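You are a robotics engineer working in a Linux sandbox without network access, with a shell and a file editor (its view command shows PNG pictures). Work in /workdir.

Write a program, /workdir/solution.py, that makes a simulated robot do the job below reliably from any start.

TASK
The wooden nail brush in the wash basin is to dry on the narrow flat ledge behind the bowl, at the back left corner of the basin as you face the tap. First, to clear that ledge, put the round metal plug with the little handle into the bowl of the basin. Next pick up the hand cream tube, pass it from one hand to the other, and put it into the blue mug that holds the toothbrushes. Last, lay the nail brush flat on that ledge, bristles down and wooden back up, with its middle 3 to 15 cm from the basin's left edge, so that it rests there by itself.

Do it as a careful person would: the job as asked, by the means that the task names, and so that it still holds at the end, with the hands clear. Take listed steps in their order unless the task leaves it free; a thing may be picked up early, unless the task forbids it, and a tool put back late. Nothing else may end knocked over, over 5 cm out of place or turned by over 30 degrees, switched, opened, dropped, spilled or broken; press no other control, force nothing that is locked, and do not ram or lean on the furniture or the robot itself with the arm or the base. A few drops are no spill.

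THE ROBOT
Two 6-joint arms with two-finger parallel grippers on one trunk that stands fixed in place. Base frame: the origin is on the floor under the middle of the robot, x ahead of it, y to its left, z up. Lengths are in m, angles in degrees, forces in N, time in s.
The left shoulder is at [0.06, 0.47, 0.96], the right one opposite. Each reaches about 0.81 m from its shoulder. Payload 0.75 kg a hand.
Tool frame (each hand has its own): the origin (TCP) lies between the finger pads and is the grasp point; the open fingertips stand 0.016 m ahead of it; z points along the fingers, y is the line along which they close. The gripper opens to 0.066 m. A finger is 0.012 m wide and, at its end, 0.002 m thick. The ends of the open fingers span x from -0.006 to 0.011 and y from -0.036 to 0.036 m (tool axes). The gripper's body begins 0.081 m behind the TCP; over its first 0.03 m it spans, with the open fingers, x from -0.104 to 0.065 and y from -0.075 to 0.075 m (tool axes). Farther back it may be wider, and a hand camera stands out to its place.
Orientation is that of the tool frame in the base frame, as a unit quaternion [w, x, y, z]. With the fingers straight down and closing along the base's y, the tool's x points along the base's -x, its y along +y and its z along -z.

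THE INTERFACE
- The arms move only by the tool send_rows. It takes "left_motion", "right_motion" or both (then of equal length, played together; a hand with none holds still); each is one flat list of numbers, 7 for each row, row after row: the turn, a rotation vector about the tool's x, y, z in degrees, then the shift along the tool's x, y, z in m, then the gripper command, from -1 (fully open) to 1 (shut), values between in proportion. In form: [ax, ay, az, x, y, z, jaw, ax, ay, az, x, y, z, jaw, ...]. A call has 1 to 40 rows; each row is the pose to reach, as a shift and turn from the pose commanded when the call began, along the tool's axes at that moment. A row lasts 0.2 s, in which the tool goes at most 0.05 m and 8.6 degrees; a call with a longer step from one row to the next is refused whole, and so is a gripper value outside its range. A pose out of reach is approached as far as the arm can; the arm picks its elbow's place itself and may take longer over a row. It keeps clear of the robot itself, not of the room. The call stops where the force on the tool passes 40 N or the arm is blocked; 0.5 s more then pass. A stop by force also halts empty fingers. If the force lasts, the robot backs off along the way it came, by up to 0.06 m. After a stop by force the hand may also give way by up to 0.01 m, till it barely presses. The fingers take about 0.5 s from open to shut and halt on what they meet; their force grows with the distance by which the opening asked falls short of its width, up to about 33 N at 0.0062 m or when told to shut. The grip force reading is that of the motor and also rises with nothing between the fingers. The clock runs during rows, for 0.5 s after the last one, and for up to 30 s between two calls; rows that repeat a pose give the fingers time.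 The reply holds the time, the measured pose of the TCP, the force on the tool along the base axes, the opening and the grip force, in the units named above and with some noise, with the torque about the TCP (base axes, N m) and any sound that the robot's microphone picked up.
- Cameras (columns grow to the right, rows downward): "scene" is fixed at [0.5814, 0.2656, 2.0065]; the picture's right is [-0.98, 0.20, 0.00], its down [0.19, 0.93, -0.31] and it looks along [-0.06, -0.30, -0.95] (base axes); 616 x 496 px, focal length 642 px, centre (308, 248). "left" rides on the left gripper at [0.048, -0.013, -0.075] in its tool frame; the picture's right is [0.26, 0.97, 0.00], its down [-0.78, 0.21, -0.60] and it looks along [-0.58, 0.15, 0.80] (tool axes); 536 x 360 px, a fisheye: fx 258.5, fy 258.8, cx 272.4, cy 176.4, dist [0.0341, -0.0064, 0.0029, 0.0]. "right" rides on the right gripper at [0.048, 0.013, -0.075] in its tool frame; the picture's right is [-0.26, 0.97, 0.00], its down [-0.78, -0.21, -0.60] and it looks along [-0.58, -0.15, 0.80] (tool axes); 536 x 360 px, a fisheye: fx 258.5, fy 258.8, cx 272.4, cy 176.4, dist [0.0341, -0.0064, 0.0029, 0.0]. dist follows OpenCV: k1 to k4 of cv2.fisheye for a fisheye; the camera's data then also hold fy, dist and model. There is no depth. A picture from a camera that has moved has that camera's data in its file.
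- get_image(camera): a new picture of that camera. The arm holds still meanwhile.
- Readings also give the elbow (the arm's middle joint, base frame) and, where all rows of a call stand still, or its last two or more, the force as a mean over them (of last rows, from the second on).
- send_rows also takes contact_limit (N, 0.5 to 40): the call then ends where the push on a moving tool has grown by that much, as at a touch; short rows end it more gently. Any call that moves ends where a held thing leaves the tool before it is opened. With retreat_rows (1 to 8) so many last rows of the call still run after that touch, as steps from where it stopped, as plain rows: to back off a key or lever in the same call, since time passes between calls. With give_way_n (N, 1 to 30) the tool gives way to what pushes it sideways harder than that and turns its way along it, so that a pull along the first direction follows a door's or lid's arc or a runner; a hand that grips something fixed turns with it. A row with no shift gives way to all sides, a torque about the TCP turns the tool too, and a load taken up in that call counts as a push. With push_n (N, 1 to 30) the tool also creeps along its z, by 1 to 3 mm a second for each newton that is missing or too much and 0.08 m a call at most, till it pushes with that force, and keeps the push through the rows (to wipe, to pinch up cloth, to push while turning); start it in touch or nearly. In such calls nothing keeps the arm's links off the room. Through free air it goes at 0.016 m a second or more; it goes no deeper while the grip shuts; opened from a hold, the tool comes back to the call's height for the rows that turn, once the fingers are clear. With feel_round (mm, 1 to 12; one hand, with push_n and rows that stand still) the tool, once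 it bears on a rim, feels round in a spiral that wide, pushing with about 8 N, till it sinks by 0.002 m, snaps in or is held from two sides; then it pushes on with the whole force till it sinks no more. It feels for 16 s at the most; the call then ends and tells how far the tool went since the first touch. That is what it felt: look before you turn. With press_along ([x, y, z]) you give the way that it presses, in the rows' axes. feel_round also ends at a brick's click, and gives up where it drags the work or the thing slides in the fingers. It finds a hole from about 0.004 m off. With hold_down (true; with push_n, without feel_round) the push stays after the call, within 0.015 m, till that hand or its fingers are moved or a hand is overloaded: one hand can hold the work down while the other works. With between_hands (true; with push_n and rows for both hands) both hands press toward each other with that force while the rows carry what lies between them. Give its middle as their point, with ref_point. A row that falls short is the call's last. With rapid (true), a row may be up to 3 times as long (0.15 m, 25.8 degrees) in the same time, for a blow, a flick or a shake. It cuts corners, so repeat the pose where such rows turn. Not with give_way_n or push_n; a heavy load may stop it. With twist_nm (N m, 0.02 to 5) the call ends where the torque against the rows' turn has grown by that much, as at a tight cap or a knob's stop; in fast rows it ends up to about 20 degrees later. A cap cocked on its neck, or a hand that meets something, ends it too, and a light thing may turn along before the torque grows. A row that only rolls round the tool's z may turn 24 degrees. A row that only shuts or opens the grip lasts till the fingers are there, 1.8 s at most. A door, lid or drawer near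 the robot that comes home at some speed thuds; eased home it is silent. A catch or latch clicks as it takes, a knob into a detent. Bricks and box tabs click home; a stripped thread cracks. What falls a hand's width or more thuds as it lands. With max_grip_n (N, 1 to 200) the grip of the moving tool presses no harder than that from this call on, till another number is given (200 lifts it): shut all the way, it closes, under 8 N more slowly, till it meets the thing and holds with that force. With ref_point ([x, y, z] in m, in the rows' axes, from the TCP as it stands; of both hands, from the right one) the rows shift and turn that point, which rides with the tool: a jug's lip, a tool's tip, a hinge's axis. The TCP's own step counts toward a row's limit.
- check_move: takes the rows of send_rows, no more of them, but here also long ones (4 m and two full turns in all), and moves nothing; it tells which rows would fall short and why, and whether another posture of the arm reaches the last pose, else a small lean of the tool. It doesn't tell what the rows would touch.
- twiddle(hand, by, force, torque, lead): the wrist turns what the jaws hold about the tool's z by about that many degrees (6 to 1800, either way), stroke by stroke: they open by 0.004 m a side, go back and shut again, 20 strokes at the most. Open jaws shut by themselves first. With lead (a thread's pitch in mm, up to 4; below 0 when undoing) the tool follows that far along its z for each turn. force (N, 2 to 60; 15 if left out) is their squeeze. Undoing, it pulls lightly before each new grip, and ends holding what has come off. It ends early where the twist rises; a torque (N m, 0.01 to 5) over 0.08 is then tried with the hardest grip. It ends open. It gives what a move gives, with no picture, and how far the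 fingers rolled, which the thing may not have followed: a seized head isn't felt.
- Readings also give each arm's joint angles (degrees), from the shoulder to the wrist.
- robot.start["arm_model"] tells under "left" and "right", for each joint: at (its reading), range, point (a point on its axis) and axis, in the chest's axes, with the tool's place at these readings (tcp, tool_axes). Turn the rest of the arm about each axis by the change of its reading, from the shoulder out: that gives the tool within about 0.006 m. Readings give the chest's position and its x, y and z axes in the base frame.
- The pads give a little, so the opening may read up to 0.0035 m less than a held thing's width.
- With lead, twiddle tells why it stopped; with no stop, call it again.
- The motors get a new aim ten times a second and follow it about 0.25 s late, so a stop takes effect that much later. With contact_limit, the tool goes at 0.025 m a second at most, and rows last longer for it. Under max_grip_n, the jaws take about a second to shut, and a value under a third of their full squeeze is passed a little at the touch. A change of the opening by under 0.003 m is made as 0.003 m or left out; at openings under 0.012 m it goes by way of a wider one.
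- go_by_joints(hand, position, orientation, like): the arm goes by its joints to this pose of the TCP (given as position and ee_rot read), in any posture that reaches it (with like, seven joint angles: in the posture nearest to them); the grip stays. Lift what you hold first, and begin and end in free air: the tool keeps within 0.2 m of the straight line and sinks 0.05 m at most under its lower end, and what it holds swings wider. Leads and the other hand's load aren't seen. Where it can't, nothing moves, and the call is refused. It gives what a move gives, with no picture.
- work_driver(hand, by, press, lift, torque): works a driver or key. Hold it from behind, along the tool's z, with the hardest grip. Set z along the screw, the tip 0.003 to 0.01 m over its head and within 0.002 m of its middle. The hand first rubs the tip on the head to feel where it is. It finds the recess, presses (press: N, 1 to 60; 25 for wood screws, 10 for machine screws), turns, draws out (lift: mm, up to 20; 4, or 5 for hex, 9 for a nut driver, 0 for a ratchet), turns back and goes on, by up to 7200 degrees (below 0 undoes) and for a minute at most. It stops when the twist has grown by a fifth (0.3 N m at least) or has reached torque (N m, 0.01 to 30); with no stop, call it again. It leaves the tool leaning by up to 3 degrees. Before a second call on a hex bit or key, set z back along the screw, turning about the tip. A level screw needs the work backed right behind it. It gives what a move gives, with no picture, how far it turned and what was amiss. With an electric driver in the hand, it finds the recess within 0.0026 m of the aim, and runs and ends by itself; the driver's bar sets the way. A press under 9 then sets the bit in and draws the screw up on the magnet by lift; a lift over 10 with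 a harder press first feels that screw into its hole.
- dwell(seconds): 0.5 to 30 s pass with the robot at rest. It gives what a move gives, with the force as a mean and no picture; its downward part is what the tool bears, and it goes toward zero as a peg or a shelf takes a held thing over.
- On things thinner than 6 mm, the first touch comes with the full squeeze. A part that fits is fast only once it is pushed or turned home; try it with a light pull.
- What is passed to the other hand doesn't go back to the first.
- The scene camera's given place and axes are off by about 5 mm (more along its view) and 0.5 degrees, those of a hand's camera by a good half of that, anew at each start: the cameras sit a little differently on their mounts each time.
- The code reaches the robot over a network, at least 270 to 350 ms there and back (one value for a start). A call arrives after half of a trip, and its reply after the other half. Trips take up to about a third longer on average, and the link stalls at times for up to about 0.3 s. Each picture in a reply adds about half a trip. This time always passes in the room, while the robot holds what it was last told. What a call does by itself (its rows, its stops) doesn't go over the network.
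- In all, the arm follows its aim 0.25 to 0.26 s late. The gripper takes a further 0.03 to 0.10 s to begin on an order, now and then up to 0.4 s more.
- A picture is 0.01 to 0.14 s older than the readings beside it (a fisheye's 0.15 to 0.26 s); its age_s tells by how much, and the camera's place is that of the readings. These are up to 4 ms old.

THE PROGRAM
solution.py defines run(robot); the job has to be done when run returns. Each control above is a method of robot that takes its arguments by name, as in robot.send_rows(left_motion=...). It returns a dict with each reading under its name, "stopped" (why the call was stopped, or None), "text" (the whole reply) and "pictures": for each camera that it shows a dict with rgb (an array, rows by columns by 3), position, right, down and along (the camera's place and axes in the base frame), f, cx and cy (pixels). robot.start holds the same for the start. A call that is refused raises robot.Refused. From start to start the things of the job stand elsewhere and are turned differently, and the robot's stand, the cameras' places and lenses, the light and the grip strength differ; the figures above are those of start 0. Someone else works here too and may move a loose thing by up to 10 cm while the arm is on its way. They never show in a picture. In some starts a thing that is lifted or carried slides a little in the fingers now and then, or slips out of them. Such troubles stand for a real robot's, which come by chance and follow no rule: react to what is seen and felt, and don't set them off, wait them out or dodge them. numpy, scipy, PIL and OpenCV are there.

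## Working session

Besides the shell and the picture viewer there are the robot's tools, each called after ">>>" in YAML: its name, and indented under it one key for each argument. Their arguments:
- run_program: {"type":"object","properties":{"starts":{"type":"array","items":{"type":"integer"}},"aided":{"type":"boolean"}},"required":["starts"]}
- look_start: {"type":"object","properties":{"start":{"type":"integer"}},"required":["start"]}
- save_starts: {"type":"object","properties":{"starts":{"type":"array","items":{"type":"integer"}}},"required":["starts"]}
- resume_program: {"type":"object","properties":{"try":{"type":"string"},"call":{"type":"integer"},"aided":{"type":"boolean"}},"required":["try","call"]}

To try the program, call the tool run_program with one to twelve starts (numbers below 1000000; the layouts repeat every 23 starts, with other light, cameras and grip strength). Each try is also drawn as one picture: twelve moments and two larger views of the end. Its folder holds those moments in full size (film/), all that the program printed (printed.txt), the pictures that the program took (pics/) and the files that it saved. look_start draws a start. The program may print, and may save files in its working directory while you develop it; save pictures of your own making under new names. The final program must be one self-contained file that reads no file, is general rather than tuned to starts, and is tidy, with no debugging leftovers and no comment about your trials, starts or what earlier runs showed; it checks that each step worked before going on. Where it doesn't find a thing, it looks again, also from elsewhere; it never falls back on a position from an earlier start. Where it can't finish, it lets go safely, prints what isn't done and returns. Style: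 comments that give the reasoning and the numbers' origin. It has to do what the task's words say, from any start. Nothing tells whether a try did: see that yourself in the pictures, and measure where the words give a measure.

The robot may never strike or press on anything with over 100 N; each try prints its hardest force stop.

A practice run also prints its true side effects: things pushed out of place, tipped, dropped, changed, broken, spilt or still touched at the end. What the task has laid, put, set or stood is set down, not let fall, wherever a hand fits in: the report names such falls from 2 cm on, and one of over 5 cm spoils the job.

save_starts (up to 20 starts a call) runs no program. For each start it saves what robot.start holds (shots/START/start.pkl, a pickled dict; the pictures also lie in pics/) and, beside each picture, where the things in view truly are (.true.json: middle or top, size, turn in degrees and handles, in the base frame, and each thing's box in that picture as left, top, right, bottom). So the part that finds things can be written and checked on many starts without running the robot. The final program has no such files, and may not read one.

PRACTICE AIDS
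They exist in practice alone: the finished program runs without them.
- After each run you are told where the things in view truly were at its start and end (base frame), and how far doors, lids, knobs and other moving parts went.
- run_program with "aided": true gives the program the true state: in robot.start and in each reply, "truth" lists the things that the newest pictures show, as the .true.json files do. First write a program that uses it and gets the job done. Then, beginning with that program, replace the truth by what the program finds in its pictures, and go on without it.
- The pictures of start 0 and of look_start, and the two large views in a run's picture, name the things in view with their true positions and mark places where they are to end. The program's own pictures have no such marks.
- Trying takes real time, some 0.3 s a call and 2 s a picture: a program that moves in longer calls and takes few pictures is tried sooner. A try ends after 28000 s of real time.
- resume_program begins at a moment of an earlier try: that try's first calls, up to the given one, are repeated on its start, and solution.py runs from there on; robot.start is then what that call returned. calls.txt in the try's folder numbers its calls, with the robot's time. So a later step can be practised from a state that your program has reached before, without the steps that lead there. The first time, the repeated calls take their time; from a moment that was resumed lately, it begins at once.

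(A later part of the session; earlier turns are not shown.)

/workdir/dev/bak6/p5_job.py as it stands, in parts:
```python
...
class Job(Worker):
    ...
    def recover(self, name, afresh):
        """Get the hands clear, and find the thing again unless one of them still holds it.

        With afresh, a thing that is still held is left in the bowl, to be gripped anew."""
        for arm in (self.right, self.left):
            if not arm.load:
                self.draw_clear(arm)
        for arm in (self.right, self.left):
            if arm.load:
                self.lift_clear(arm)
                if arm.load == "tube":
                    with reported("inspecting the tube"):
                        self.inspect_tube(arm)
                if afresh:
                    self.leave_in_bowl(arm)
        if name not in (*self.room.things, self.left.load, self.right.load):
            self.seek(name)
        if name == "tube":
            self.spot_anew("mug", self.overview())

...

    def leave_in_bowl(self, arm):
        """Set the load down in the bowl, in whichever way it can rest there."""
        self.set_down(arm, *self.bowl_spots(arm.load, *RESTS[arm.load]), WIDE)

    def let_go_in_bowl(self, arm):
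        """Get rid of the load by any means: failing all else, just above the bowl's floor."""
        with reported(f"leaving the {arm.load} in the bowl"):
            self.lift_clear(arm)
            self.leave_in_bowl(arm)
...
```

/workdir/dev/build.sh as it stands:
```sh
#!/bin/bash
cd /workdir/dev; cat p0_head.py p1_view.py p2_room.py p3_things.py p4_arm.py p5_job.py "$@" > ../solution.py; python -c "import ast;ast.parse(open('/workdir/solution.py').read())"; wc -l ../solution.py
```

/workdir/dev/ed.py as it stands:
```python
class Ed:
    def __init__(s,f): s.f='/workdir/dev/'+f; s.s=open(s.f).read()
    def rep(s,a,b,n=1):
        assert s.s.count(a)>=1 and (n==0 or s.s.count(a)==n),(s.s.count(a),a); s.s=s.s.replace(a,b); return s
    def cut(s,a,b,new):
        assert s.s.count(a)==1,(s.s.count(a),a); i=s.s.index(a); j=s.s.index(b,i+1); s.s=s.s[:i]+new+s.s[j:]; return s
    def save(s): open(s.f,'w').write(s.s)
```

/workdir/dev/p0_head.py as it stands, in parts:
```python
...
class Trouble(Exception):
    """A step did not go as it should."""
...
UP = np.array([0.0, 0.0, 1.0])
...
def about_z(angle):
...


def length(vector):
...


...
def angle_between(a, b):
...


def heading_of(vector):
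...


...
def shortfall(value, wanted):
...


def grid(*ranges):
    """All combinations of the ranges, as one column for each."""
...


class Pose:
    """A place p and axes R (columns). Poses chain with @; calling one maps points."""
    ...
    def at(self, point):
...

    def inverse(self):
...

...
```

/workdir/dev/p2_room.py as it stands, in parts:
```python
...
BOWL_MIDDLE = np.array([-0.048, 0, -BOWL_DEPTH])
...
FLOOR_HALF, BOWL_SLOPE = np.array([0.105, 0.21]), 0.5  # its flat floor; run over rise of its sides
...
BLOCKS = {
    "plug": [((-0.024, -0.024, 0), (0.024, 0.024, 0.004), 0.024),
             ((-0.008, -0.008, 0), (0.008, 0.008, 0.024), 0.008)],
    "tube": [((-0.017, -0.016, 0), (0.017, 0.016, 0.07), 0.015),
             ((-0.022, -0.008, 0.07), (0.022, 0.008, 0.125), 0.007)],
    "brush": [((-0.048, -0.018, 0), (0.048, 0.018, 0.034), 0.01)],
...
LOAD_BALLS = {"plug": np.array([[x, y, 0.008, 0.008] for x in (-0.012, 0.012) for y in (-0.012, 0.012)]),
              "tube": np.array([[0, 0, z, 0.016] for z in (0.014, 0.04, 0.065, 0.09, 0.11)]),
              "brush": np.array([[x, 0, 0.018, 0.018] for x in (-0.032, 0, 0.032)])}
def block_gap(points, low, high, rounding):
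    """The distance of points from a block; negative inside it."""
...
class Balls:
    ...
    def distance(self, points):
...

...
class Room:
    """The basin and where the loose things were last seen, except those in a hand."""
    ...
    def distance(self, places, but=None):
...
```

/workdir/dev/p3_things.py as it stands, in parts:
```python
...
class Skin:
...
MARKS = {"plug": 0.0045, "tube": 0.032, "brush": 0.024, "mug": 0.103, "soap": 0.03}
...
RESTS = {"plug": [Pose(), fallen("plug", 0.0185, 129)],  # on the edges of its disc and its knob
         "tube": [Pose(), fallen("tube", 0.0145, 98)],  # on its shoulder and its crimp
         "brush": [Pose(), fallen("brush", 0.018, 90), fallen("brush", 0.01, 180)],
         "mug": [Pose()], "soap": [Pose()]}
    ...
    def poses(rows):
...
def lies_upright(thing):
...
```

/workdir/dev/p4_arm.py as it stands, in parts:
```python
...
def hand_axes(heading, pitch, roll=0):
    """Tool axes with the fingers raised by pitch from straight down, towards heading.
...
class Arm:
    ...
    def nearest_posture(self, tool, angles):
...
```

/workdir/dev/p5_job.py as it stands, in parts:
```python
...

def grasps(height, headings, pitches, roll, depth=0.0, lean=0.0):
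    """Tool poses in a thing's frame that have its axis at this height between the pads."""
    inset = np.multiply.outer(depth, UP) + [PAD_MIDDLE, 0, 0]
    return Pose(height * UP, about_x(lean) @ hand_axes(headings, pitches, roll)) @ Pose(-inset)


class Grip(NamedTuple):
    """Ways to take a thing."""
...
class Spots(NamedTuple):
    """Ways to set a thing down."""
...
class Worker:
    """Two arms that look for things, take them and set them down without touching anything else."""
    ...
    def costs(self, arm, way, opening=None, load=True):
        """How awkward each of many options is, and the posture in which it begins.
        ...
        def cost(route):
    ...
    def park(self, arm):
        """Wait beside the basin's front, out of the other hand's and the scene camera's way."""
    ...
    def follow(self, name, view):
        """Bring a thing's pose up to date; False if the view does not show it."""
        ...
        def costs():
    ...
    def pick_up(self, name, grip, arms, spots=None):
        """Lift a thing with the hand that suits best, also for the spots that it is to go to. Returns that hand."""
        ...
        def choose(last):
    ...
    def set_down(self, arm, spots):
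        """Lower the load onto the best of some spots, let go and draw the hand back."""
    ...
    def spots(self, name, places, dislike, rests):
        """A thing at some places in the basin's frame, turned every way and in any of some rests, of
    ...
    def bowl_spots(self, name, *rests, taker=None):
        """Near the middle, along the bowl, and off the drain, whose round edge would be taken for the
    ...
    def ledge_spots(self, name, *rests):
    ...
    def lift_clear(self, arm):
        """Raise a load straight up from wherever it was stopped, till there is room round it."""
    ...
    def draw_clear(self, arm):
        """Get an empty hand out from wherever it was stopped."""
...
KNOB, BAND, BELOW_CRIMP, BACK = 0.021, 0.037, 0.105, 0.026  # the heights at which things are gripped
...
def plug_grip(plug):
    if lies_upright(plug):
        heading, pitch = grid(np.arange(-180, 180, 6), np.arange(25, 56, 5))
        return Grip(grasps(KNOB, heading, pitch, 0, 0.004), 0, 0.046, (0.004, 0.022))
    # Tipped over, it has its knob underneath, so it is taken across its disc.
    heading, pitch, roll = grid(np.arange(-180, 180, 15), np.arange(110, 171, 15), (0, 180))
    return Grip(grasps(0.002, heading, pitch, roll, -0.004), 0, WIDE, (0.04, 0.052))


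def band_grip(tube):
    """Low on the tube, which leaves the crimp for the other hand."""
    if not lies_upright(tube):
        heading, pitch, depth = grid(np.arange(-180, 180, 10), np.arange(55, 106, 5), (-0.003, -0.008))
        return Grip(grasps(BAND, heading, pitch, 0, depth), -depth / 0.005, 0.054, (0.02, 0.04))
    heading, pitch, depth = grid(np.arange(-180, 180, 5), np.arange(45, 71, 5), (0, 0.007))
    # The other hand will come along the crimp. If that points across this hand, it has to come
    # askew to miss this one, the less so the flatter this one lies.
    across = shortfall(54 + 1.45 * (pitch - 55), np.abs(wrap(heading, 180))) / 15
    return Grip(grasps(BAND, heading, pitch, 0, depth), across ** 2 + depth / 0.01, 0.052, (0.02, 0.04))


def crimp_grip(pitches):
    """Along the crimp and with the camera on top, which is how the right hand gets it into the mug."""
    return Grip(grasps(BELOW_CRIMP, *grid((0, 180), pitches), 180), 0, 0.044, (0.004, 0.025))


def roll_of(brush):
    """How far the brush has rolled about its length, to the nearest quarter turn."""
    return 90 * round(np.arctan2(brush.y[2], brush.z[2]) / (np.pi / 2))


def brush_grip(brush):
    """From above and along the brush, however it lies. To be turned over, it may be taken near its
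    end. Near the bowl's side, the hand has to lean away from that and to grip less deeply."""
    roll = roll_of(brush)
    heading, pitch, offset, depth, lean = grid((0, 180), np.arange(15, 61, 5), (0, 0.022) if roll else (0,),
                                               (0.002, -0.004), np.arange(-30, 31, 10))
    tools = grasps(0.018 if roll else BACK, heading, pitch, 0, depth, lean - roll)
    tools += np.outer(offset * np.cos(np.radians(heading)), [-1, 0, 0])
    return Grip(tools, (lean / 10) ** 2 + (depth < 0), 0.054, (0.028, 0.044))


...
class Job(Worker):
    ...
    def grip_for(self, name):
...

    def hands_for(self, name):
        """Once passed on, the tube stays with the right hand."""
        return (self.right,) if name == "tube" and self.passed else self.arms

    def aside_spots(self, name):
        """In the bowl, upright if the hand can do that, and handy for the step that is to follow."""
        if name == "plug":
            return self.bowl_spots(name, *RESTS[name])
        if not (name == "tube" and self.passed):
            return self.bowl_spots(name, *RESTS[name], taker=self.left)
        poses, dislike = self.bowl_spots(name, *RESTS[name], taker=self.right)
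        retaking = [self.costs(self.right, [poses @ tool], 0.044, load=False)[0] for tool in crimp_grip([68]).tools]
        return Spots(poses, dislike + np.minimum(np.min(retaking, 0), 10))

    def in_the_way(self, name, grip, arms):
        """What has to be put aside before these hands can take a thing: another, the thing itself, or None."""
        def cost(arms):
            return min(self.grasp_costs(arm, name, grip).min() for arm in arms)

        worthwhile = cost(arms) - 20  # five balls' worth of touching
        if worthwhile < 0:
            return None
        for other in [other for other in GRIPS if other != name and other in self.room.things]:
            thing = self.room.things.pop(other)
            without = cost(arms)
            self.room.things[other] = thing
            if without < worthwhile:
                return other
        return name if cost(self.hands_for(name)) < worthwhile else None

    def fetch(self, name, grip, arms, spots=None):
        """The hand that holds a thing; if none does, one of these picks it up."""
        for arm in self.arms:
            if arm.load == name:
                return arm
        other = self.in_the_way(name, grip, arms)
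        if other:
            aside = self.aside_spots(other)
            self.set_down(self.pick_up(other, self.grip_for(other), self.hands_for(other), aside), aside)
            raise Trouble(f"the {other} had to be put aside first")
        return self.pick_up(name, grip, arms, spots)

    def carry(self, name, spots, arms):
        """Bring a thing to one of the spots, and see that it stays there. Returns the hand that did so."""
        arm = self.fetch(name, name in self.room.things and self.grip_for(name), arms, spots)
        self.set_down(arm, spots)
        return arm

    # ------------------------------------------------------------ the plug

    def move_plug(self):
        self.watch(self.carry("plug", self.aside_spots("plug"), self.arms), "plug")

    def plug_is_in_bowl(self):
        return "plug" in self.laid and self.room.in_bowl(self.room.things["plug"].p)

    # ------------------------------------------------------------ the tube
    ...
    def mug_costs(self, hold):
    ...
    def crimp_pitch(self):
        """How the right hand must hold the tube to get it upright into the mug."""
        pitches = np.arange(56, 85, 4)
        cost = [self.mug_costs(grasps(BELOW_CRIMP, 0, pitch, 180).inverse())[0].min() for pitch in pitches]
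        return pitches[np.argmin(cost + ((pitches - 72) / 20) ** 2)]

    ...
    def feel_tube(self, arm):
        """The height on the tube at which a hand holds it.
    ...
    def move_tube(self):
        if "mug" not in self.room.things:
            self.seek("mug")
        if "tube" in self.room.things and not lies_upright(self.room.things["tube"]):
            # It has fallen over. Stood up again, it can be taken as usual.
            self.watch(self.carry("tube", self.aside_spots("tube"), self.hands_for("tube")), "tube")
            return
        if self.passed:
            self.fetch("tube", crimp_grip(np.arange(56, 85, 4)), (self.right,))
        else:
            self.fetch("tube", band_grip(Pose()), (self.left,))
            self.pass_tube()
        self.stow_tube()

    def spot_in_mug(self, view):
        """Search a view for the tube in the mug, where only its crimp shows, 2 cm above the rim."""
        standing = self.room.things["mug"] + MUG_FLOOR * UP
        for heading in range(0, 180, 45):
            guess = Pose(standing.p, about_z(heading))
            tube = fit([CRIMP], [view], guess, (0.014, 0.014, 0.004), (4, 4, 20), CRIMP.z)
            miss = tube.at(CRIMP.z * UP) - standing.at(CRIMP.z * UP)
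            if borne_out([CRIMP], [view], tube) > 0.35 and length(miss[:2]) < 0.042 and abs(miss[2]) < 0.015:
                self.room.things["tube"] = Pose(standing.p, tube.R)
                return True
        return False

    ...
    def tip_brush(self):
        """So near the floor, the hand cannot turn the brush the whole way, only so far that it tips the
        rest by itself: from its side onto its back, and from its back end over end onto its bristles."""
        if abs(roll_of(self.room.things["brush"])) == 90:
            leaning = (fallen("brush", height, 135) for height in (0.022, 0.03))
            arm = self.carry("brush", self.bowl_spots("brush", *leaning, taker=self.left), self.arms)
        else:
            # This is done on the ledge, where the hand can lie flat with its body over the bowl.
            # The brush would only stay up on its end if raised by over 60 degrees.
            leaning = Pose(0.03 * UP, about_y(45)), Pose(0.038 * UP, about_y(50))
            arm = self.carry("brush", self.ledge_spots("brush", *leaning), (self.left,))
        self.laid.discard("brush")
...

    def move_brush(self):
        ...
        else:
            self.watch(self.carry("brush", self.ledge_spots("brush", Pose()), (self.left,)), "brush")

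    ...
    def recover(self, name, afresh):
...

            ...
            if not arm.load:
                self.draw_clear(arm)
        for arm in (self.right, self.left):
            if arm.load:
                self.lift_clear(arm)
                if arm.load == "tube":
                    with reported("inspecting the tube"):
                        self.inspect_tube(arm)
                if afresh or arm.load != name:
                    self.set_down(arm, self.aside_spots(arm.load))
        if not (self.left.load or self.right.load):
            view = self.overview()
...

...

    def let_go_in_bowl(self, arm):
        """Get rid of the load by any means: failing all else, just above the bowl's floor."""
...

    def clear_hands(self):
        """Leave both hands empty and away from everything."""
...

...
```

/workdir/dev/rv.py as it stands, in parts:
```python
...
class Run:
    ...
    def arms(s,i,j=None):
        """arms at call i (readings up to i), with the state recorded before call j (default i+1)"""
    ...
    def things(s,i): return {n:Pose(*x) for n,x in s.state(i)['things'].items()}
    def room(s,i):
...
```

```bash
cd /workdir/dev; export OMP_NUM_THREADS=1 OPENBLAS_NUM_THREADS=1; python - <<'E'
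from ed import Ed
e=Ed('p5_job.py')
e.cut('''    def fetch(self, name, grip''','''    # ------------------------------------------------------------ the plug''','''    def holder_of(self, name):
        return next((arm for arm in self.arms if arm.load == name), None)

    def fetch(self, name, arms, spots=None, grip=None):
        """The hand that holds a thing; if none does, one of these picks it up."""
        if self.holder_of(name):
            return self.holder_of(name)
        grip = grip or self.grip_for(name)
        other = self.in_the_way(name, grip, arms)
        if other:
            aside = self.aside_spots(other)
            self.set_down(self.pick_up(other, self.grip_for(other), self.hands_for(other), aside), aside)
            raise Trouble(f"the {other} had to be put aside first")
        return self.pick_up(name, grip, arms, spots)

    def carry(self, name, arms, spots):
        """Bring a thing to one of the spots. Returns the hand that did so."""
        arm = self.fetch(name, arms, spots)
        self.set_down(arm, spots)
        return arm

''')
e.rep('''self.carry("plug", self.aside_spots("plug"), self.arms)''','''self.carry("plug", self.arms, self.aside_spots("plug"))''')
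e.cut('''        if "tube" in self.room.things and not lies_upright''','''    def spot_in_mug(''','''        holder = self.holder_of("tube")
        if holder:
            fell = holder is self.right and self.feel_tube(holder) < 0.07  # only then does that hand take it low
        else:
            fell = not lies_upright(self.room.things["tube"])
        if fell:  # stood up again, it can be taken as usual
            self.watch(self.carry("tube", self.hands_for("tube"), self.aside_spots("tube")), "tube")
            return
        if self.passed:
            self.fetch("tube", (self.right,), grip=crimp_grip(np.arange(56, 85, 4)))
        else:
            self.fetch("tube", (self.left,))
            self.pass_tube()
        self.stow_tube()

''')
e.rep('''self.carry("brush", self.bowl_spots("brush", *leaning, taker=self.left), self.arms)''','''self.carry("brush", self.arms, self.bowl_spots("brush", *leaning, taker=self.left))''')
e.rep('''self.carry("brush", self.ledge_spots("brush", *leaning), (self.left,))''','''self.carry("brush", (self.left,), self.ledge_spots("brush", *leaning))''')
e.rep('''self.carry("brush", self.ledge_spots("brush", Pose()), (self.left,))''','''self.carry("brush", (self.left,), self.ledge_spots("brush", Pose()))''')
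e.rep('''                    self.set_down(arm, self.aside_spots(arm.load))
        if not''','''                    self.leave_in_bowl(arm)
        if not''')
e.cut('''    def let_go_in_bowl(self, arm):''','''    def clear_hands(''','''    def leave_in_bowl(self, arm):
        """Set the load down in the bowl: in a way in which it rests, or else as it happens to hang."""
        balls, mark = LOAD_BALLS[arm.load], Pose(-MARKS[arm.load] * UP)
        hanging = Pose(R=hand_axes(0, [25, 45], 0 if arm.tool.x[2] < 0 else 180) @ arm.hold.R) @ mark
        hanging += np.outer((balls[:, 3] - hanging(balls[:, :3])[..., 2]).max(-1), UP)
        self.set_down(arm, self.bowl_spots(arm.load, *RESTS[arm.load], *hanging))

''')
e.cut('''                if arm.load:
                    self.let_go_in_bowl(arm)''','''                self.draw_clear(arm)

    def do''','''                if arm.load:
                    self.lift_clear(arm)
                    self.leave_in_bowl(arm)
''')
e.save()
E
grep -n "def clear_hands" -A14 p5_job.py
cat > t40.py <<'E'
"""plan test: recoveries from random fallen poses. t40.py KIND N [seed]"""
from rv import *
R=Run('016_start1')
class Done(Exception): pass
class Dry(Job):
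    def __init__(s,by):
        A=R.arms(3); s.left,s.right=A['left'],A['right']; s.arms=s.left,s.right; s.room=Room(Pose([.515,by,.812])); s.laid=set(); s.passed=False; s.out=[]
        s.room.things={'soap':Pose([.688,by+.088,.812]),'mug':Pose([.686,by-.215,.812])}
        for a in s.arms:
            a.misreading=np.zeros(6); a.move=lambda goal,*x,a=a,**k: setattr(a,'reading',a.nearest_posture(goal,a.reading)); a.grip=lambda o,a=a: setattr(a,'opening',o)
            Worker.park(s,a)
    def travel(s,arm,q): arm.reading=q
    def check_hold(s,arm): pass
    def watch(s,arm,name): return s.room.things[name]
    def clear(s,a,name): B=a.balls(a.angles,load=False); return (s.room.distance(B.places,but=name)-B.radii).min()*1000
    def take(s,arm,name,watch,choose,opening,widths):
        tool=choose(None); c,q=s.costs(arm,[tool[None]],opening); arm.reading=q[0]; arm.opening=opening
        s.out.append(f'{arm.name[0]}+{name[0]} p{angle_between(tool.z,-UP):.0f} c{c[0]:.0f} g{s.clear(arm,name):.0f}'); s.worst=max(s.worst,c[0])
        arm.load,arm.hold=name,tool.inverse()@s.room.things.pop(name); arm.opening={'plug':.016 if widths[0]<.02 else .047,'tube':.029 if widths[0]>.01 else .0105,'brush':.035}[name]
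    def let_go(s,arm,opening):
        t=arm.tool@arm.hold; name=arm.load; arm.load=None; arm.opening=opening; c=s.costs(arm,[arm.tool[None]],opening)[0][0]; s.worst=max(s.worst,c)
        s.out.append(f'-t{angle_between(t.z,UP):.0f} p{angle_between(arm.tool.z,-UP):.0f} c{c:.0f} g{s.clear(arm,name):.0f}'); s.last=t
    def seek(s,name):
        t=s.last; tilt=angle_between(t.z,UP); rest=RESTS['brush'][2 if tilt>100 else 0]
        s.room.things[name]=Pose([*t.at(.017*UP)[:2],.706 if t.p[2]<.79 else .812],about_z(heading_of(t.x)))@rest
    def pass_tube(s): raise Done
    def stow_tube(s): s.out.append('mug%.0f'%s.mug_costs(s.right.hold)[0].min()); raise Done
if __name__=='__main__':
  kind=sys.argv[1]; rng=np.random.default_rng(int(sys.argv[3]) if len(sys.argv)>3 else 0); bad=0
  for n in range(int(sys.argv[2])):
    by=rng.choice([-.057,-.007,.043,.143]); J=Dry(by); J.worst=0; name={'p':'plug','l':'tube','r':'tube','b':'brush'}[kind[0]]; J.passed=kind[0]=='r'
    if name!='brush': J.room.things['brush']=Pose([.46,by+.087,.706],about_z(-90))
    if name!='plug': J.room.things['plug']=Pose([.425,by-.02,.706]); J.laid.add('plug')
    while 1:
        x,y,yaw=rng.uniform(.37,.565),rng.uniform(-.17,.2),rng.uniform(-180,180); t=Pose([x,by+y,.706],about_z(yaw))@RESTS[name][int(kind[1])]
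        B=LOAD_BALLS[name]; d=J.room.distance(t(B[:,:3]))-B[:,3]; c=t(B[:,:3])-J.room.basin.at(BOWL_MIDDLE)
        if (np.abs(c[:,:2])<FLOOR_HALF-.005).all() and all(block_gap(o.inverse()(t(B[:,:3])),*BLOCKS[k][0]).min()>B[0,3] for k,o in J.room.things.items()): break
    J.room.things[name]=t; t0=time.time(); ok=False
    move,done={'plug':(J.move_plug,J.plug_is_in_bowl),'tube':(J.move_tube,lambda:False),'brush':(J.move_brush,J.brush_is_on_ledge)}[name]
    for k in range(6):
        try: move()
        except Done: ok=True; break
        except Trouble as e:
            J.out.append('['+str(e)[4:34]+']')
            if 'aside' not in str(e): break
        for a in J.arms: J.park(a)
        if name in J.room.things and done(): ok=True; break
    bad+=not ok or J.worst>20
    if not ok or J.worst>8 or n<3: print('OK ' if ok else 'BAD','by%.2f x%.2f y%.2f yaw%.0f'%(by,x,y,yaw),' '.join(J.out[:9]),'%.0fs'%(time.time()-t0),flush=True)
  print(kind,'bad',bad)
E
(python t40.py p0 14 > /tmp/o1 2>&1; python t40.py p1 14 >> /tmp/o1 2>&1) & python t40.py l1 14 > /tmp/o2 2>&1; wait; cat /tmp/o1 /tmp/o2
```

```text
820:    def clear_hands(self):
821-        """Leave both hands empty and away from everything."""
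822-        for arm in sorted(self.arms, key=lambda arm: arm.load is not None):
823-            with reported(f"clearing the {arm.name} hand"):
824-                if arm.load:
825-                    self.lift_clear(arm)
826-                    self.leave_in_bowl(arm)
827-                self.draw_clear(arm)
828-
829-    def do(self):
830-        """Returns the steps that are not done."""
831-        self.survey()
832-        undone = []
833-        for name, move, is_done, place in (("plug", self.move_plug, self.plug_is_in_bowl, "in the bowl"),
834-                                           ("tube", self.move_tube, self.tube_is_in_mug, "in the mug"),
OK  by0.14 x0.42 y-0.15 yaw-174 l+p p30 c0 g8 -t0 p30 c0 g8 2s
OK  by0.04 x0.53 y0.17 yaw38 l+p p30 c0 g8 -t0 p30 c0 g8 1s
OK  by0.14 x0.48 y0.18 yaw114 l+p p30 c0 g8 -t0 p30 c0 g8 1s
p0 bad 0
OK  by0.14 x0.42 y-0.15 yaw-174 l+p p19 c13 g-1 -t129 p19 c11 g-1 0s
OK  by0.04 x0.53 y0.17 yaw38 l+p p11 c21 g-2 -t129 p11 c14 g-2 0s
OK  by0.14 x0.48 y0.18 yaw114 l+p p26 c53 g-8 -t129 p26 c8 g-0 1s
OK  by0.04 x0.39 y0.08 yaw53 l+p p19 c18 g-2 -t129 p19 c12 g-1 0s
OK  by-0.01 x0.50 y0.07 yaw68 l+p p26 c19 g-2 -t129 p26 c8 g-0 0s
OK  by0.04 x0.45 y-0.12 yaw80 r+p p26 c9 g-0 -t129 p26 c8 g-0 0s
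OK  by0.14 x0.43 y0.01 yaw140 l+p p26 c9 g-0 -t129 p26 c8 g-0 0s
OK  by0.04 x0.45 y0.16 yaw-98 l+b p25 c0 g11 -t0 p25 c0 g11 [brush had to be put aside firs] l+p p19 c20 g-3 -t129 p19 c11 g-1 1s
OK  by0.04 x0.39 y0.14 yaw103 l+p p19 c11 g-1 -t129 p19 c12 g-1 0s
OK  by0.04 x0.42 y0.15 yaw-159 l+p p26 c9 g-0 -t129 p26 c8 g-0 0s
OK  by0.04 x0.40 y-0.00 yaw107 l+p p19 c13 g-1 -t129 p19 c12 g-1 0s
OK  by-0.01 x0.41 y-0.15 yaw-34 r+p p19 c15 g-1 -t129 p19 c11 g-1 0s
p1 bad 2
OK  by0.14 x0.42 y-0.15 yaw-174 l+t p33 c39 g-4 -t0 p65 c1 g11 l+t p45 c1 g28 1s
BAD by0.04 x0.51 y0.03 yaw157 l+b p15 c0 g10 -t0 p15 c0 g10 [brush had to be put aside firs] l+b p15 c0 g10 -t0 p15 c0 g10 [brush had to be put aside firs] l+b p15 c0 g10 -t0 p15 c0 g10 [brush had to be put aside firs] 10s
OK  by-0.01 x0.48 y-0.06 yaw-28 r+t p43 c27 g-2 -t0 p55 c3 g4 l+t p45 c1 g13 1s
OK  by0.14 x0.40 y0.10 yaw9 l+b p25 c0 g9 -t0 p25 c0 g11 [brush had to be put aside firs] l+t p33 c75 g-12 -t0 p65 c2 g11 l+t p50 c1 g14 3s
OK  by-0.01 x0.49 y-0.04 yaw-39 r+t p43 c37 g-3 -t0 p55 c3 g4 l+t p45 c1 g13 1s
OK  by-0.01 x0.39 y0.14 yaw103 l+t p33 c38 g-4 -t0 p65 c17 g-1 l+t p45 c1 g18 1s
OK  by-0.01 x0.54 y-0.15 yaw-59 r+t p34 c61 g-9 -t0 p65 c7 g1 l+t p45 c1 g13 1s
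BAD by-0.06 x0.41 y-0.14 yaw29 r+t p3 c57 g-7 [right hand cannot set the tube] 1s
OK  by0.14 x0.50 y-0.10 yaw159 l+t p44 c45 g-7 -t0 p55 c0 g13 l+t p50 c0 g16 1s
BAD by-0.01 x0.44 y-0.13 yaw46 r+t p18 c50 g-6 [right hand cannot set the tube] 1s
OK  by0.14 x0.53 y0.01 yaw-96 l+t p38 c28 g-3 -t0 p60 c0 g15 l+t p45 c1 g28 1s
OK  by0.14 x0.53 y0.17 yaw-84 l+t p39 c56 g-8 -t0 p60 c0 g15 l+t p45 c1 g28 2s
OK  by-0.01 x0.51 y0.06 yaw-170 l+b p41 c5 g1 -t0 p41 c0 g8 [brush had to be put aside firs] l+b p25 c0 g10 -t0 p25 c0 g11 [brush had to be put aside firs] l+t p38 c39 g-5 -t0 p60 c1 g12 l+t p45 c1 g18 4s
OK  by0.04 x0.53 y-0.15 yaw-56 r+t p34 c64 g-9 -t0 p65 c1 g11 l+t p45 c1 g18 1s
l1 bad 14
```

```bash
cd /workdir/dev; export OMP_NUM_THREADS=1 OPENBLAS_NUM_THREADS=1; python - <<'E'
from ed import Ed
e=Ed('p5_job.py')
e.rep('''    """Tool poses in a thing's frame that have its axis at this height between the pads."""
    inset = np.multiply.outer(depth, UP)''','''    """Tool poses in a thing's frame that have its axis at this height between the pads, so far beyond the TCP."""
    inset = np.multiply.outer(beyond, UP)''').rep('roll, depth=0.0, lean=0.0','roll, beyond=0.0, lean=0.0')
e.rep('''grasps(0.002, heading, pitch, roll, -0.004)''','''grasps(0.002, heading, pitch, roll, 0.007)''')
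e.rep('''        heading, pitch, depth = grid(np.arange(-180, 180, 10), np.arange(55, 106, 5), (-0.003, -0.008))
        return Grip(grasps(BAND, heading, pitch, 0, depth), -depth / 0.005, 0.054, (0.02, 0.04))
    heading, pitch, depth = grid(''','''        heading, pitch, beyond = grid(np.arange(-180, 180, 10), np.arange(55, 106, 5), (0.004, 0.009))
        return Grip(grasps(BAND, heading, pitch, 0, beyond), beyond / 0.005, 0.054, (0.02, 0.04))
    heading, pitch, beyond = grid(''').rep('''0, depth), across ** 2 + depth / 0.01''','''0, beyond), across ** 2 + beyond / 0.01''')
e.rep('''    heading, pitch, offset, depth, lean = grid((0, 180), np.arange(15, 61, 5), (0, 0.022) if roll else (0,),
                                               (0.002, -0.004), np.arange(-30, 31, 10))
    tools = grasps(0.018 if roll else BACK, heading, pitch, 0, depth, lean - roll)''','''    heading, pitch, offset, beyond, lean = grid((0, 180), np.arange(15, 61, 5), (0, 0.022) if roll else (0,),
                                                (0.002, 0.008), np.arange(-30, 31, 10))
    tools = grasps(0.018 if roll else BACK, heading, pitch, 0, beyond, lean - roll)''').rep('(lean / 10) ** 2 + (depth < 0)','(lean / 10) ** 2 + beyond / 0.004')
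e.rep('''            aside = self.aside_spots(other)
''','''            aside = self.aside_spots(other)
            if other != name:
                room = length(aside.poses.at(MARKS[other] * UP) - self.room.mark(name))
                aside = Spots(aside.poses, aside.dislike + (shortfall(room, 0.2) / 0.03) ** 2)
''')
e.save()
E
(python t40.py b0 14 > /tmp/o1 2>&1; python t40.py p1 14 >> /tmp/o1 2>&1) & python t40.py l1 20 > /tmp/o2 2>&1; wait; cat /tmp/o1 /tmp/o2
```

```text
OK  by0.14 x0.42 y-0.15 yaw-174 l+b p18 c1 g6 -t0 p18 c0 g5 0s
OK  by0.04 x0.53 y0.17 yaw38 l+b p30 c0 g12 -t0 p30 c0 g12 1s
OK  by0.14 x0.51 y-0.11 yaw131 l+b p30 c0 g12 -t0 p30 c0 g12 1s
b0 bad 0
OK  by0.14 x0.42 y-0.15 yaw-174 l+p p19 c1 g10 -t129 p19 c0 g10 0s
OK  by0.04 x0.53 y0.17 yaw38 l+p p4 c1 g7 -t129 p4 c0 g9 0s
OK  by0.14 x0.48 y0.18 yaw114 l+p p23 c7 g-1 -t129 p23 c1 g3 0s
p1 bad 0
OK  by0.14 x0.42 y-0.15 yaw-174 l+t p33 c1 g6 -t0 p65 c1 g12 l+t p50 c1 g11 1s
BAD by0.04 x0.51 y0.03 yaw157 l+t p23 c22 g-2 -t98 p23 c7 g2 l+t p2 c8 g2 -t98 p2 c1 g5 l+t p7 c1 g5 -t98 p7 c1 g5 l+t p7 c2 g4 -t98 p7 c1 g5 l+t p7 c2 g4 3s
OK  by-0.01 x0.48 y-0.06 yaw-28 r+t p33 c1 g6 -t0 p65 c2 g3 l+t p45 c1 g11 1s
OK  by0.14 x0.40 y0.10 yaw9 l+t p28 c28 g-6 -t0 p70 c3 g7 l+t p45 c1 g20 1s
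BAD by-0.01 x0.39 y0.14 yaw103 l+t p2 c1 g5 -t98 p2 c2 g5 l+t p7 c2 g5 -t98 p7 c1 g5 l+t p7 c1 g5 -t98 p7 c1 g5 l+t p7 c1 g5 -t98 p7 c1 g5 l+t p7 c1 g5 2s
BAD by-0.06 x0.41 y-0.14 yaw29 r+t p3 c0 g5 [right hand cannot set the tube] 1s
OK  by0.14 x0.50 y-0.10 yaw159 l+t p43 c16 g-3 -t0 p60 c1 g13 l+t p55 c1 g22 1s
BAD by-0.01 x0.44 y-0.13 yaw46 r+t p3 c0 g5 -t98 p3 c0 g5 r+t p13 c0 g5 -t98 p13 c0 g5 r+t p13 c0 g5 -t98 p13 c0 g5 r+t p13 c0 g5 -t98 p13 c0 g5 r+t p13 c0 g5 4s
BAD by-0.01 x0.54 y-0.15 yaw-43 r+t p3 c4 g5 -t98 p3 c0 g5 r+t p13 c0 g5 -t98 p13 c0 g5 r+t p13 c0 g5 -t98 p13 c0 g5 r+t p13 c0 g5 -t98 p13 c0 g5 r+t p13 c0 g5 4s
BAD by-0.01 x0.47 y0.19 yaw99 l+b p18 c0 g6 -t0 p18 c0 g5 [brush had to be put aside firs] l+t p21 c47 g-5 -t98 p21 c15 g-4 l+t p7 c1 g5 -t98 p7 c0 g5 l+t p2 c1 g5 -t98 p2 c0 g5 4s
BAD by-0.01 x0.43 y-0.07 yaw131 r+t p3 c3 g2 -t98 p3 c0 g5 r+t p13 c0 g5 -t98 p13 c0 g5 r+t p13 c0 g5 -t98 p13 c0 g5 r+t p13 c0 g5 -t98 p13 c0 g5 r+t p13 c0 g5 4s
BAD by0.04 x0.43 y-0.10 yaw137 r+t p7 c1 g5 -t98 p7 c1 g5 r+t p13 c1 g5 -t98 p13 c0 g5 r+t p13 c1 g5 -t98 p13 c0 g5 r+t p13 c1 g5 -t98 p13 c0 g5 r+t p13 c1 g5 4s
BAD by0.14 x0.53 y0.08 yaw165 l+t p2 c4 g1 -t98 p2 c1 g5 l+t p7 c1 g5 -t98 p7 c1 g5 l+t p7 c1 g5 -t98 p7 c1 g5 l+t p7 c1 g5 -t98 p7 c1 g5 l+t p7 c1 g5 3s
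l1 bad 10
```

```bash
cd /workdir/dev; export OMP_NUM_THREADS=1 OPENBLAS_NUM_THREADS=1; python - <<'E'
from ed import Ed
e=Ed('p5_job.py')
e.rep('''        heading, pitch, beyond = grid(np.arange(-180, 180, 10), np.arange(55, 106, 5), (0.004, 0.009))
        return Grip(grasps(BAND, heading, pitch, 0, beyond), beyond / 0.005, 0.054, (0.02, 0.04))
''','''        heading, pitch, roll, beyond = grid(range(-180, 180, 10), range(50, 131, 5), (0, 180), (0.004, 0.009))
        return Grip(grasps(BAND, heading, pitch, roll, beyond), beyond / 0.005, 0.054, (0.02, 0.04))
''')
e.cut('''        if name == "plug":
            return self.bowl_spots(name, *RESTS[name])''','''    def in_the_way(''','''        taker = None if name == "plug" else self.hands_for(name)[0]
        poses, dislike = self.bowl_spots(name, *RESTS[name], taker=taker)

        def awkward(tools):
            return np.min([self.costs(taker, [poses @ tool], 0.054, load=False)[0] for tool in tools], 0).clip(0, 10)

        if name == "tube":
            # To be stood up later, a lying tube has to be taken from the side of its crimp.
            dislike += np.where(lies_upright(poses), awkward(crimp_grip([68]).tools) if self.passed else 0,
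                                awkward(grasps(BAND, [-90, 90], 62, 0, 0.009)))
        return Spots(poses, dislike)

''')
e.save()
E
python t40.py r1 20 > /tmp/o1 2>&1 & python t40.py l1 20 > /tmp/o2 2>&1; wait; cat /tmp/o1 /tmp/o2
```

```text
BAD by0.14 x0.42 y-0.15 yaw-174 r+t p17 c2 g5 -t98 p17 c1 g5 r+t p22 c1 g5 -t98 p22 c1 g5 r+t p22 c1 g5 -t98 p22 c1 g5 r+t p22 c1 g5 -t98 p22 c1 g5 r+t p22 c1 g5 7s
BAD by0.04 x0.51 y0.03 yaw157 [right hand cannot get at the t] 2s
OK  by-0.01 x0.48 y-0.06 yaw-28 r+t p49 c3 g2 -t0 p50 c1 g18 r+t p56 c0 g19 mug20 5s
BAD by0.14 x0.40 y0.10 yaw9 [right hand cannot get at the t] 1s
BAD by-0.01 x0.39 y0.14 yaw103 r+t p36 c110 g-24 [right hand cannot set the tube] 2s
OK  by-0.01 x0.54 y-0.15 yaw-59 r+t p44 c10 g-3 -t0 p55 c4 g5 r+t p56 c0 g19 mug20 3s
BAD by0.14 x0.50 y-0.10 yaw159 r+t p33 c7 g1 -t98 p33 c3 g1 r+t p32 c1 g6 -t98 p32 c1 g6 r+t p32 c1 g6 -t98 p32 c1 g6 r+t p32 c1 g6 -t98 p32 c1 g6 r+t p32 c1 g6 6s
BAD by0.14 x0.53 y0.01 yaw-96 [right hand cannot get at the t] 1s
BAD by0.14 x0.53 y0.17 yaw-84 [right hand cannot get at the t] 1s
BAD by-0.01 x0.51 y0.06 yaw-170 l+b p31 c1 g3 -t0 p31 c1 g9 [brush had to be put aside firs] r+t p39 c49 g-8 [right hand cannot set the tube] 5s
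OK  by0.04 x0.53 y-0.15 yaw-56 r+t p44 c10 g-3 -t0 p55 c4 g5 r+t p56 c0 g15 mug32 3s
BAD by-0.01 x0.47 y0.19 yaw99 [right hand cannot get at the t] 2s
BAD by0.14 x0.53 y0.08 yaw165 [right hand cannot get at the t] 1s
r1 bad 10
OK  by0.14 x0.42 y-0.15 yaw-174 l+t p33 c1 g6 -t0 p65 c1 g12 l+t p50 c1 g11 3s
OK  by0.04 x0.51 y0.03 yaw157 l+t p23 c22 g-2 -t0 p75 c22 g-3 l+t p55 c2 g11 3s
OK  by-0.01 x0.48 y-0.06 yaw-28 r+t p48 c1 g7 -t0 p50 c1 g3 l+t p45 c1 g11 3s
OK  by0.14 x0.40 y0.10 yaw9 l+t p28 c28 g-6 -t0 p70 c3 g7 l+t p45 c1 g20 2s
OK  by-0.01 x0.39 y0.14 yaw103 l+t p33 c3 g3 -t0 p65 c10 g2 l+t p45 c1 g18 2s
BAD by-0.06 x0.41 y-0.14 yaw29 r+t p3 c0 g5 [right hand cannot set the tube] 2s
OK  by-0.01 x0.44 y-0.13 yaw46 r+t p28 c15 g-8 -t0 p70 c5 g3 l+t p45 c1 g11 3s
BAD by-0.01 x0.47 y0.19 yaw99 l+b p18 c0 g6 -t0 p18 c0 g5 [brush had to be put aside firs] l+t p23 c46 g-5 -t98 p23 c15 g-4 l+t p32 c0 g6 -t98 p32 c1 g6 l+t p32 c1 g6 -t98 p32 c1 g6 11s
l1 bad 4
```

```bash
cd /workdir/dev; export OMP_NUM_THREADS=1 OPENBLAS_NUM_THREADS=1; cat > t41.py <<'E'
from t40 import *
for by in (-.057,.043,.143):
  for passed in (0,1):
    J=Dry(by); J.passed=passed; J.room.things['brush']=Pose([.46,by+.087,.706],about_z(-90)); J.room.things['plug']=Pose([.425,by-.02,.706])
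    S=J.aside_spots('tube'); up=lies_upright(S.poses); print(by,passed,len(up),up.sum(),'dislike up %.1f lying %.1f'%(S.dislike[up].min(),S.dislike[~up].min()))
    for arm in J.arms:
      o=[]
      for roll in (0,180):
        for th in (50,60,70):
            c=J.costs(arm,[S.poses[up]@grasps(BAND,90,th,roll,.009)],.054)[0]; k=np.argmin(c+S.dislike[up]); o.append('%d/%d: %.0f+%.0f'%(roll,th,c[k],S.dislike[up][k]))
      print('   ',arm.name,' '.join(o))
    if passed:
        o=[]
        for p in (56,60,64,68,72,76): o.append('%d:%.0f/%.0f'%(p,J.costs(J.right,[S.poses[up]@crimp_grip([p]).tools[0]],.044)[0].min(),J.mug_costs(crimp_grip([p]).tools[0].inverse())[0].min()))
        print('    crimp in bowl/mug',o)
E
python t41.py
```

```text
-0.057 0 1260 1008 dislike up 2.4 lying 24.4
    left 0/50: 0+2 0/60: 3+3 0/70: 20+4 180/50: 0+2 180/60: 19+3 180/70: 111+4
    right 0/50: 2+3 0/60: 3+3 0/70: 8+3 180/50: 2+3 180/60: 20+3 180/70: 94+3
-0.057 1 5044 3096 dislike up 1.8 lying 15.0
    left 0/50: 2+5 0/60: 3+7 0/70: 17+13 180/50: 2+5 180/60: 20+5 180/70: 116+6
    right 0/50: 1+2 0/60: 1+3 0/70: 4+4 180/50: 1+2 180/60: 18+3 180/70: 92+4
    crimp in bowl/mug ['56:0/15', '60:0/11', '64:0/8', '68:0/7', '72:0/7', '76:0/9']
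0.043 0 2530 1944 dislike up 1.6 lying 23.6
    left 0/50: 0+2 0/60: 2+2 0/70: 9+3 180/50: 0+2 180/60: 19+2 180/70: 92+5
    right 0/50: 1+3 0/60: 1+4 0/70: 6+3 180/50: 2+3 180/60: 20+3 180/70: 92+5
0.043 1 3858 2232 dislike up 2.5 lying 17.3
    left 0/50: 1+3 0/60: 1+3 0/70: 5+3 180/50: 1+4 180/60: 20+4 180/70: 93+4
    right 0/50: 1+3 0/60: 3+7 0/70: 5+12 180/50: 1+7 180/60: 22+7 180/70: 99+13
    crimp in bowl/mug ['56:0/33', '60:0/23', '64:0/17', '68:0/13', '72:1/11', '76:2/12']
0.143 0 5722 3816 dislike up 1.5 lying 15.2
    left 0/50: 0+2 0/60: 1+2 0/70: 4+2 180/50: 0+2 180/60: 19+2 180/70: 91+2
    right 0/50: 1+2 0/60: 2+2 0/70: 8+2 180/50: 2+2 180/60: 20+2 180/70: 98+2
0.143 1 1636 1008 dislike up 5.5 lying 24.3
    left 0/50: 0+7 0/60: 2+7 0/70: 4+9 180/50: 1+9 180/60: 19+9 180/70: 91+9
    right 0/50: 2+13 0/60: 11+14 0/70: 92+14 180/50: 19+14 180/60: 56+14 180/70: 205+14
    crimp in bowl/mug ['56:0/1058', '60:1/1016', '64:1/1005', '68:1/45', '72:3/33', '76:9/29']
```

```bash
cd /workdir/dev; export OMP_NUM_THREADS=1 OPENBLAS_NUM_THREADS=1; python - <<'E'
from ed import Ed
e=Ed('p5_job.py')
e.cut('''def crimp_grip(pitches):''','''def roll_of(''','''def crimp_grip(pitch):
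    """Along the crimp and with the camera on top, which is how the right hand gets it into the mug."""
    return Grip(grasps(BELOW_CRIMP, [0, 180], pitch, 180), 0, 0.044, (0.004, 0.025))


''')
e.cut('''    def hands_for(self, name):''','''    def in_the_way(''','''    def hands_for(self, name):
        """Once passed on, the tube stays with the right hand for as long as that can get at it."""
        return (self.right,) if name == "tube" and self.passed else self.arms

    def aside_spots(self, name):
        """In the bowl, upright if the hand can do that, and handy for the step that is to follow."""
        taker = None if name == "plug" else self.hands_for(name)[0]
        poses, dislike = self.bowl_spots(name, *RESTS[name], taker=taker)

        def awkward(tools):
            return np.min([self.costs(taker, [poses @ tool], 0.054, load=False)[0] for tool in tools], 0).clip(0, 6)

        if name == "tube":
            # To be stood up later, a lying tube has to be taken from the side of its crimp.
            raising = grasps(BAND, [-90, 90, -90, 90], [60, 60, 50, 50], [0, 0, 180, 180], 0.009)
            dislike += np.where(lies_upright(poses), awkward(crimp_grip(72).tools) if self.passed else 0,
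                                awkward(raising))
        return Spots(poses, dislike)

''')
e.rep('''return name if cost(self.hands_for(name)) < worthwhile else None''','''return name if cost(self.arms) < worthwhile else None''')
e.rep('''self.grip_for(other), self.hands_for(other), aside), aside)''','''self.grip_for(other), self.arms, aside), aside)''')
e.rep('''grip=crimp_grip(np.arange(56, 85, 4)))''','''grip=crimp_grip(self.crimp_pitch()))''')
e.rep('''self.mug_costs(grasps(BELOW_CRIMP, 0, pitch, 180).inverse())''','''self.mug_costs(crimp_grip(pitch).tools[0].inverse())''')
e.rep('''fell = holder is self.right and self.feel_tube(holder) < 0.07  # only then does that hand take it low''','''fell = holder is not self.hands_for("tube")[0] or (self.passed and self.feel_tube(holder) < 0.07)''')
e.save()
E
python t40.py r1 20 > /tmp/o1 2>&1 & python t40.py l1 20 > /tmp/o2 2>&1; wait; cut -c1-230 /tmp/o1 /tmp/o2
```

```text
BAD by0.14 x0.42 y-0.15 yaw-174 r+t p17 c2 g5 -t98 p17 c1 g5 r+t p22 c1 g5 -t98 p22 c1 g5 r+t p22 c1 g5 -t98 p22 c1 g5 r+t p22 c1 g5 -t98 p22 c1 g5 r+t p22 c1 g5 8s
OK  by0.04 x0.51 y0.03 yaw157 l+t p28 c23 g-2 -t98 p28 c1 g6 [tube had to be put aside first] r+t p13 c1 g5 -t98 p13 c1 g5 r+t p44 c3 g2 -t0 p55 c4 g4 r+t p72 c3 g14 mug10 12s
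OK  by-0.01 x0.48 y-0.06 yaw-28 r+t p48 c1 g7 -t0 p50 c0 g17 r+t p72 c1 g16 mug8 6s
BAD by0.14 x0.40 y0.10 yaw9 l+t p28 c28 g-6 -t0 p70 c4 g7 [tube had to be put aside first] l+t p50 c1 g11 -t0 p50 c0 g9 [tube had to be put aside first] l+t p50 c0 g8 -t0 p50 c0 g9 [tube had to be put aside first] 15s
BAD by-0.01 x0.49 y-0.04 yaw-39 r+t p44 c4 g2 -t0 p55 c0 g14 r+t p45 c1 g28 -t0 p45 c0 g28 [tube had to be put aside first] r+t p45 c1 g28 -t0 p45 c0 g28 [tube had to be put aside first] r+t p45 c1 g28 47s
OK  by-0.01 x0.54 y-0.15 yaw-59 r+t p44 c10 g-3 -t0 p55 c4 g5 r+t p72 c3 g7 mug8 4s
BAD by0.14 x0.50 y-0.10 yaw159 r+t p33 c7 g1 -t98 p33 c3 g1 r+t p32 c1 g6 -t98 p32 c1 g6 r+t p32 c1 g6 -t98 p32 c1 g6 r+t p32 c1 g6 -t98 p32 c1 g6 r+t p32 c1 g6 7s
OK  by0.14 x0.53 y0.01 yaw-96 l+t p33 c0 g6 -t0 p65 c2 g8 [tube had to be put aside first] r+t p76 c154 g-33 mug28 3s
OK  by0.14 x0.53 y0.17 yaw-84 l+t p34 c5 g1 -t0 p65 c1 g11 [tube had to be put aside first] r+t p76 c13 g-5 mug29 3s
BAD by-0.01 x0.47 y0.19 yaw99 l+t p20 c76 g-14 [left hand cannot set the tube ] 5s
OK  by0.04 x0.43 y-0.10 yaw137 r+t p7 c1 g5 -t98 p7 c1 g5 r+t p23 c1 g5 -t98 p23 c1 g5 r+t p48 c3 g7 -t0 p50 c0 g14 r+t p72 c211 g-46 mug11 11s
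BAD by0.14 x0.53 y0.08 yaw165 l+t p3 c5 g0 -t98 p3 c0 g5 [tube had to be put aside first] r+t p24 c6 g0 -t98 p24 c4 g1 r+t p22 c2 g5 -t98 p22 c1 g5 r+t p22 c2 g5 -t98 p22 c1 g5 9s
r1 bad 9
OK  by0.14 x0.42 y-0.15 yaw-174 l+t p33 c1 g6 -t0 p65 c1 g12 l+t p50 c1 g11 3s
OK  by0.04 x0.51 y0.03 yaw157 l+t p23 c22 g-2 -t0 p75 c22 g-3 l+t p55 c2 g11 3s
OK  by-0.01 x0.48 y-0.06 yaw-28 r+t p48 c1 g7 -t0 p50 c1 g3 l+t p45 c1 g11 3s
OK  by0.14 x0.40 y0.10 yaw9 l+t p28 c28 g-6 -t0 p70 c3 g7 l+t p45 c1 g20 3s
OK  by-0.01 x0.39 y0.14 yaw103 l+t p33 c3 g3 -t0 p65 c10 g2 l+t p45 c1 g18 2s
BAD by-0.06 x0.41 y-0.14 yaw29 r+t p3 c0 g5 [right hand cannot set the tube] 2s
OK  by-0.01 x0.44 y-0.13 yaw46 r+t p28 c15 g-8 -t0 p70 c5 g3 l+t p45 c1 g11 3s
BAD by-0.01 x0.47 y0.19 yaw99 l+b p18 c0 g6 -t0 p18 c0 g5 [brush had to be put aside firs] l+t p23 c46 g-5 -t98 p23 c15 g-4 l+t p32 c0 g6 -t98 p32 c1 g6 l+t p32 c1 g6 -t98 p32 c1 g6 13s
BAD by0.04 x0.43 y-0.10 yaw137 r+t p7 c1 g5 -t98 p7 c1 g5 r+t p13 c1 g5 -t98 p13 c0 g5 r+t p13 c1 g5 -t98 p13 c0 g5 r+t p13 c1 g5 -t98 p13 c0 g5 r+t p13 c1 g5 16s
l1 bad 5
```

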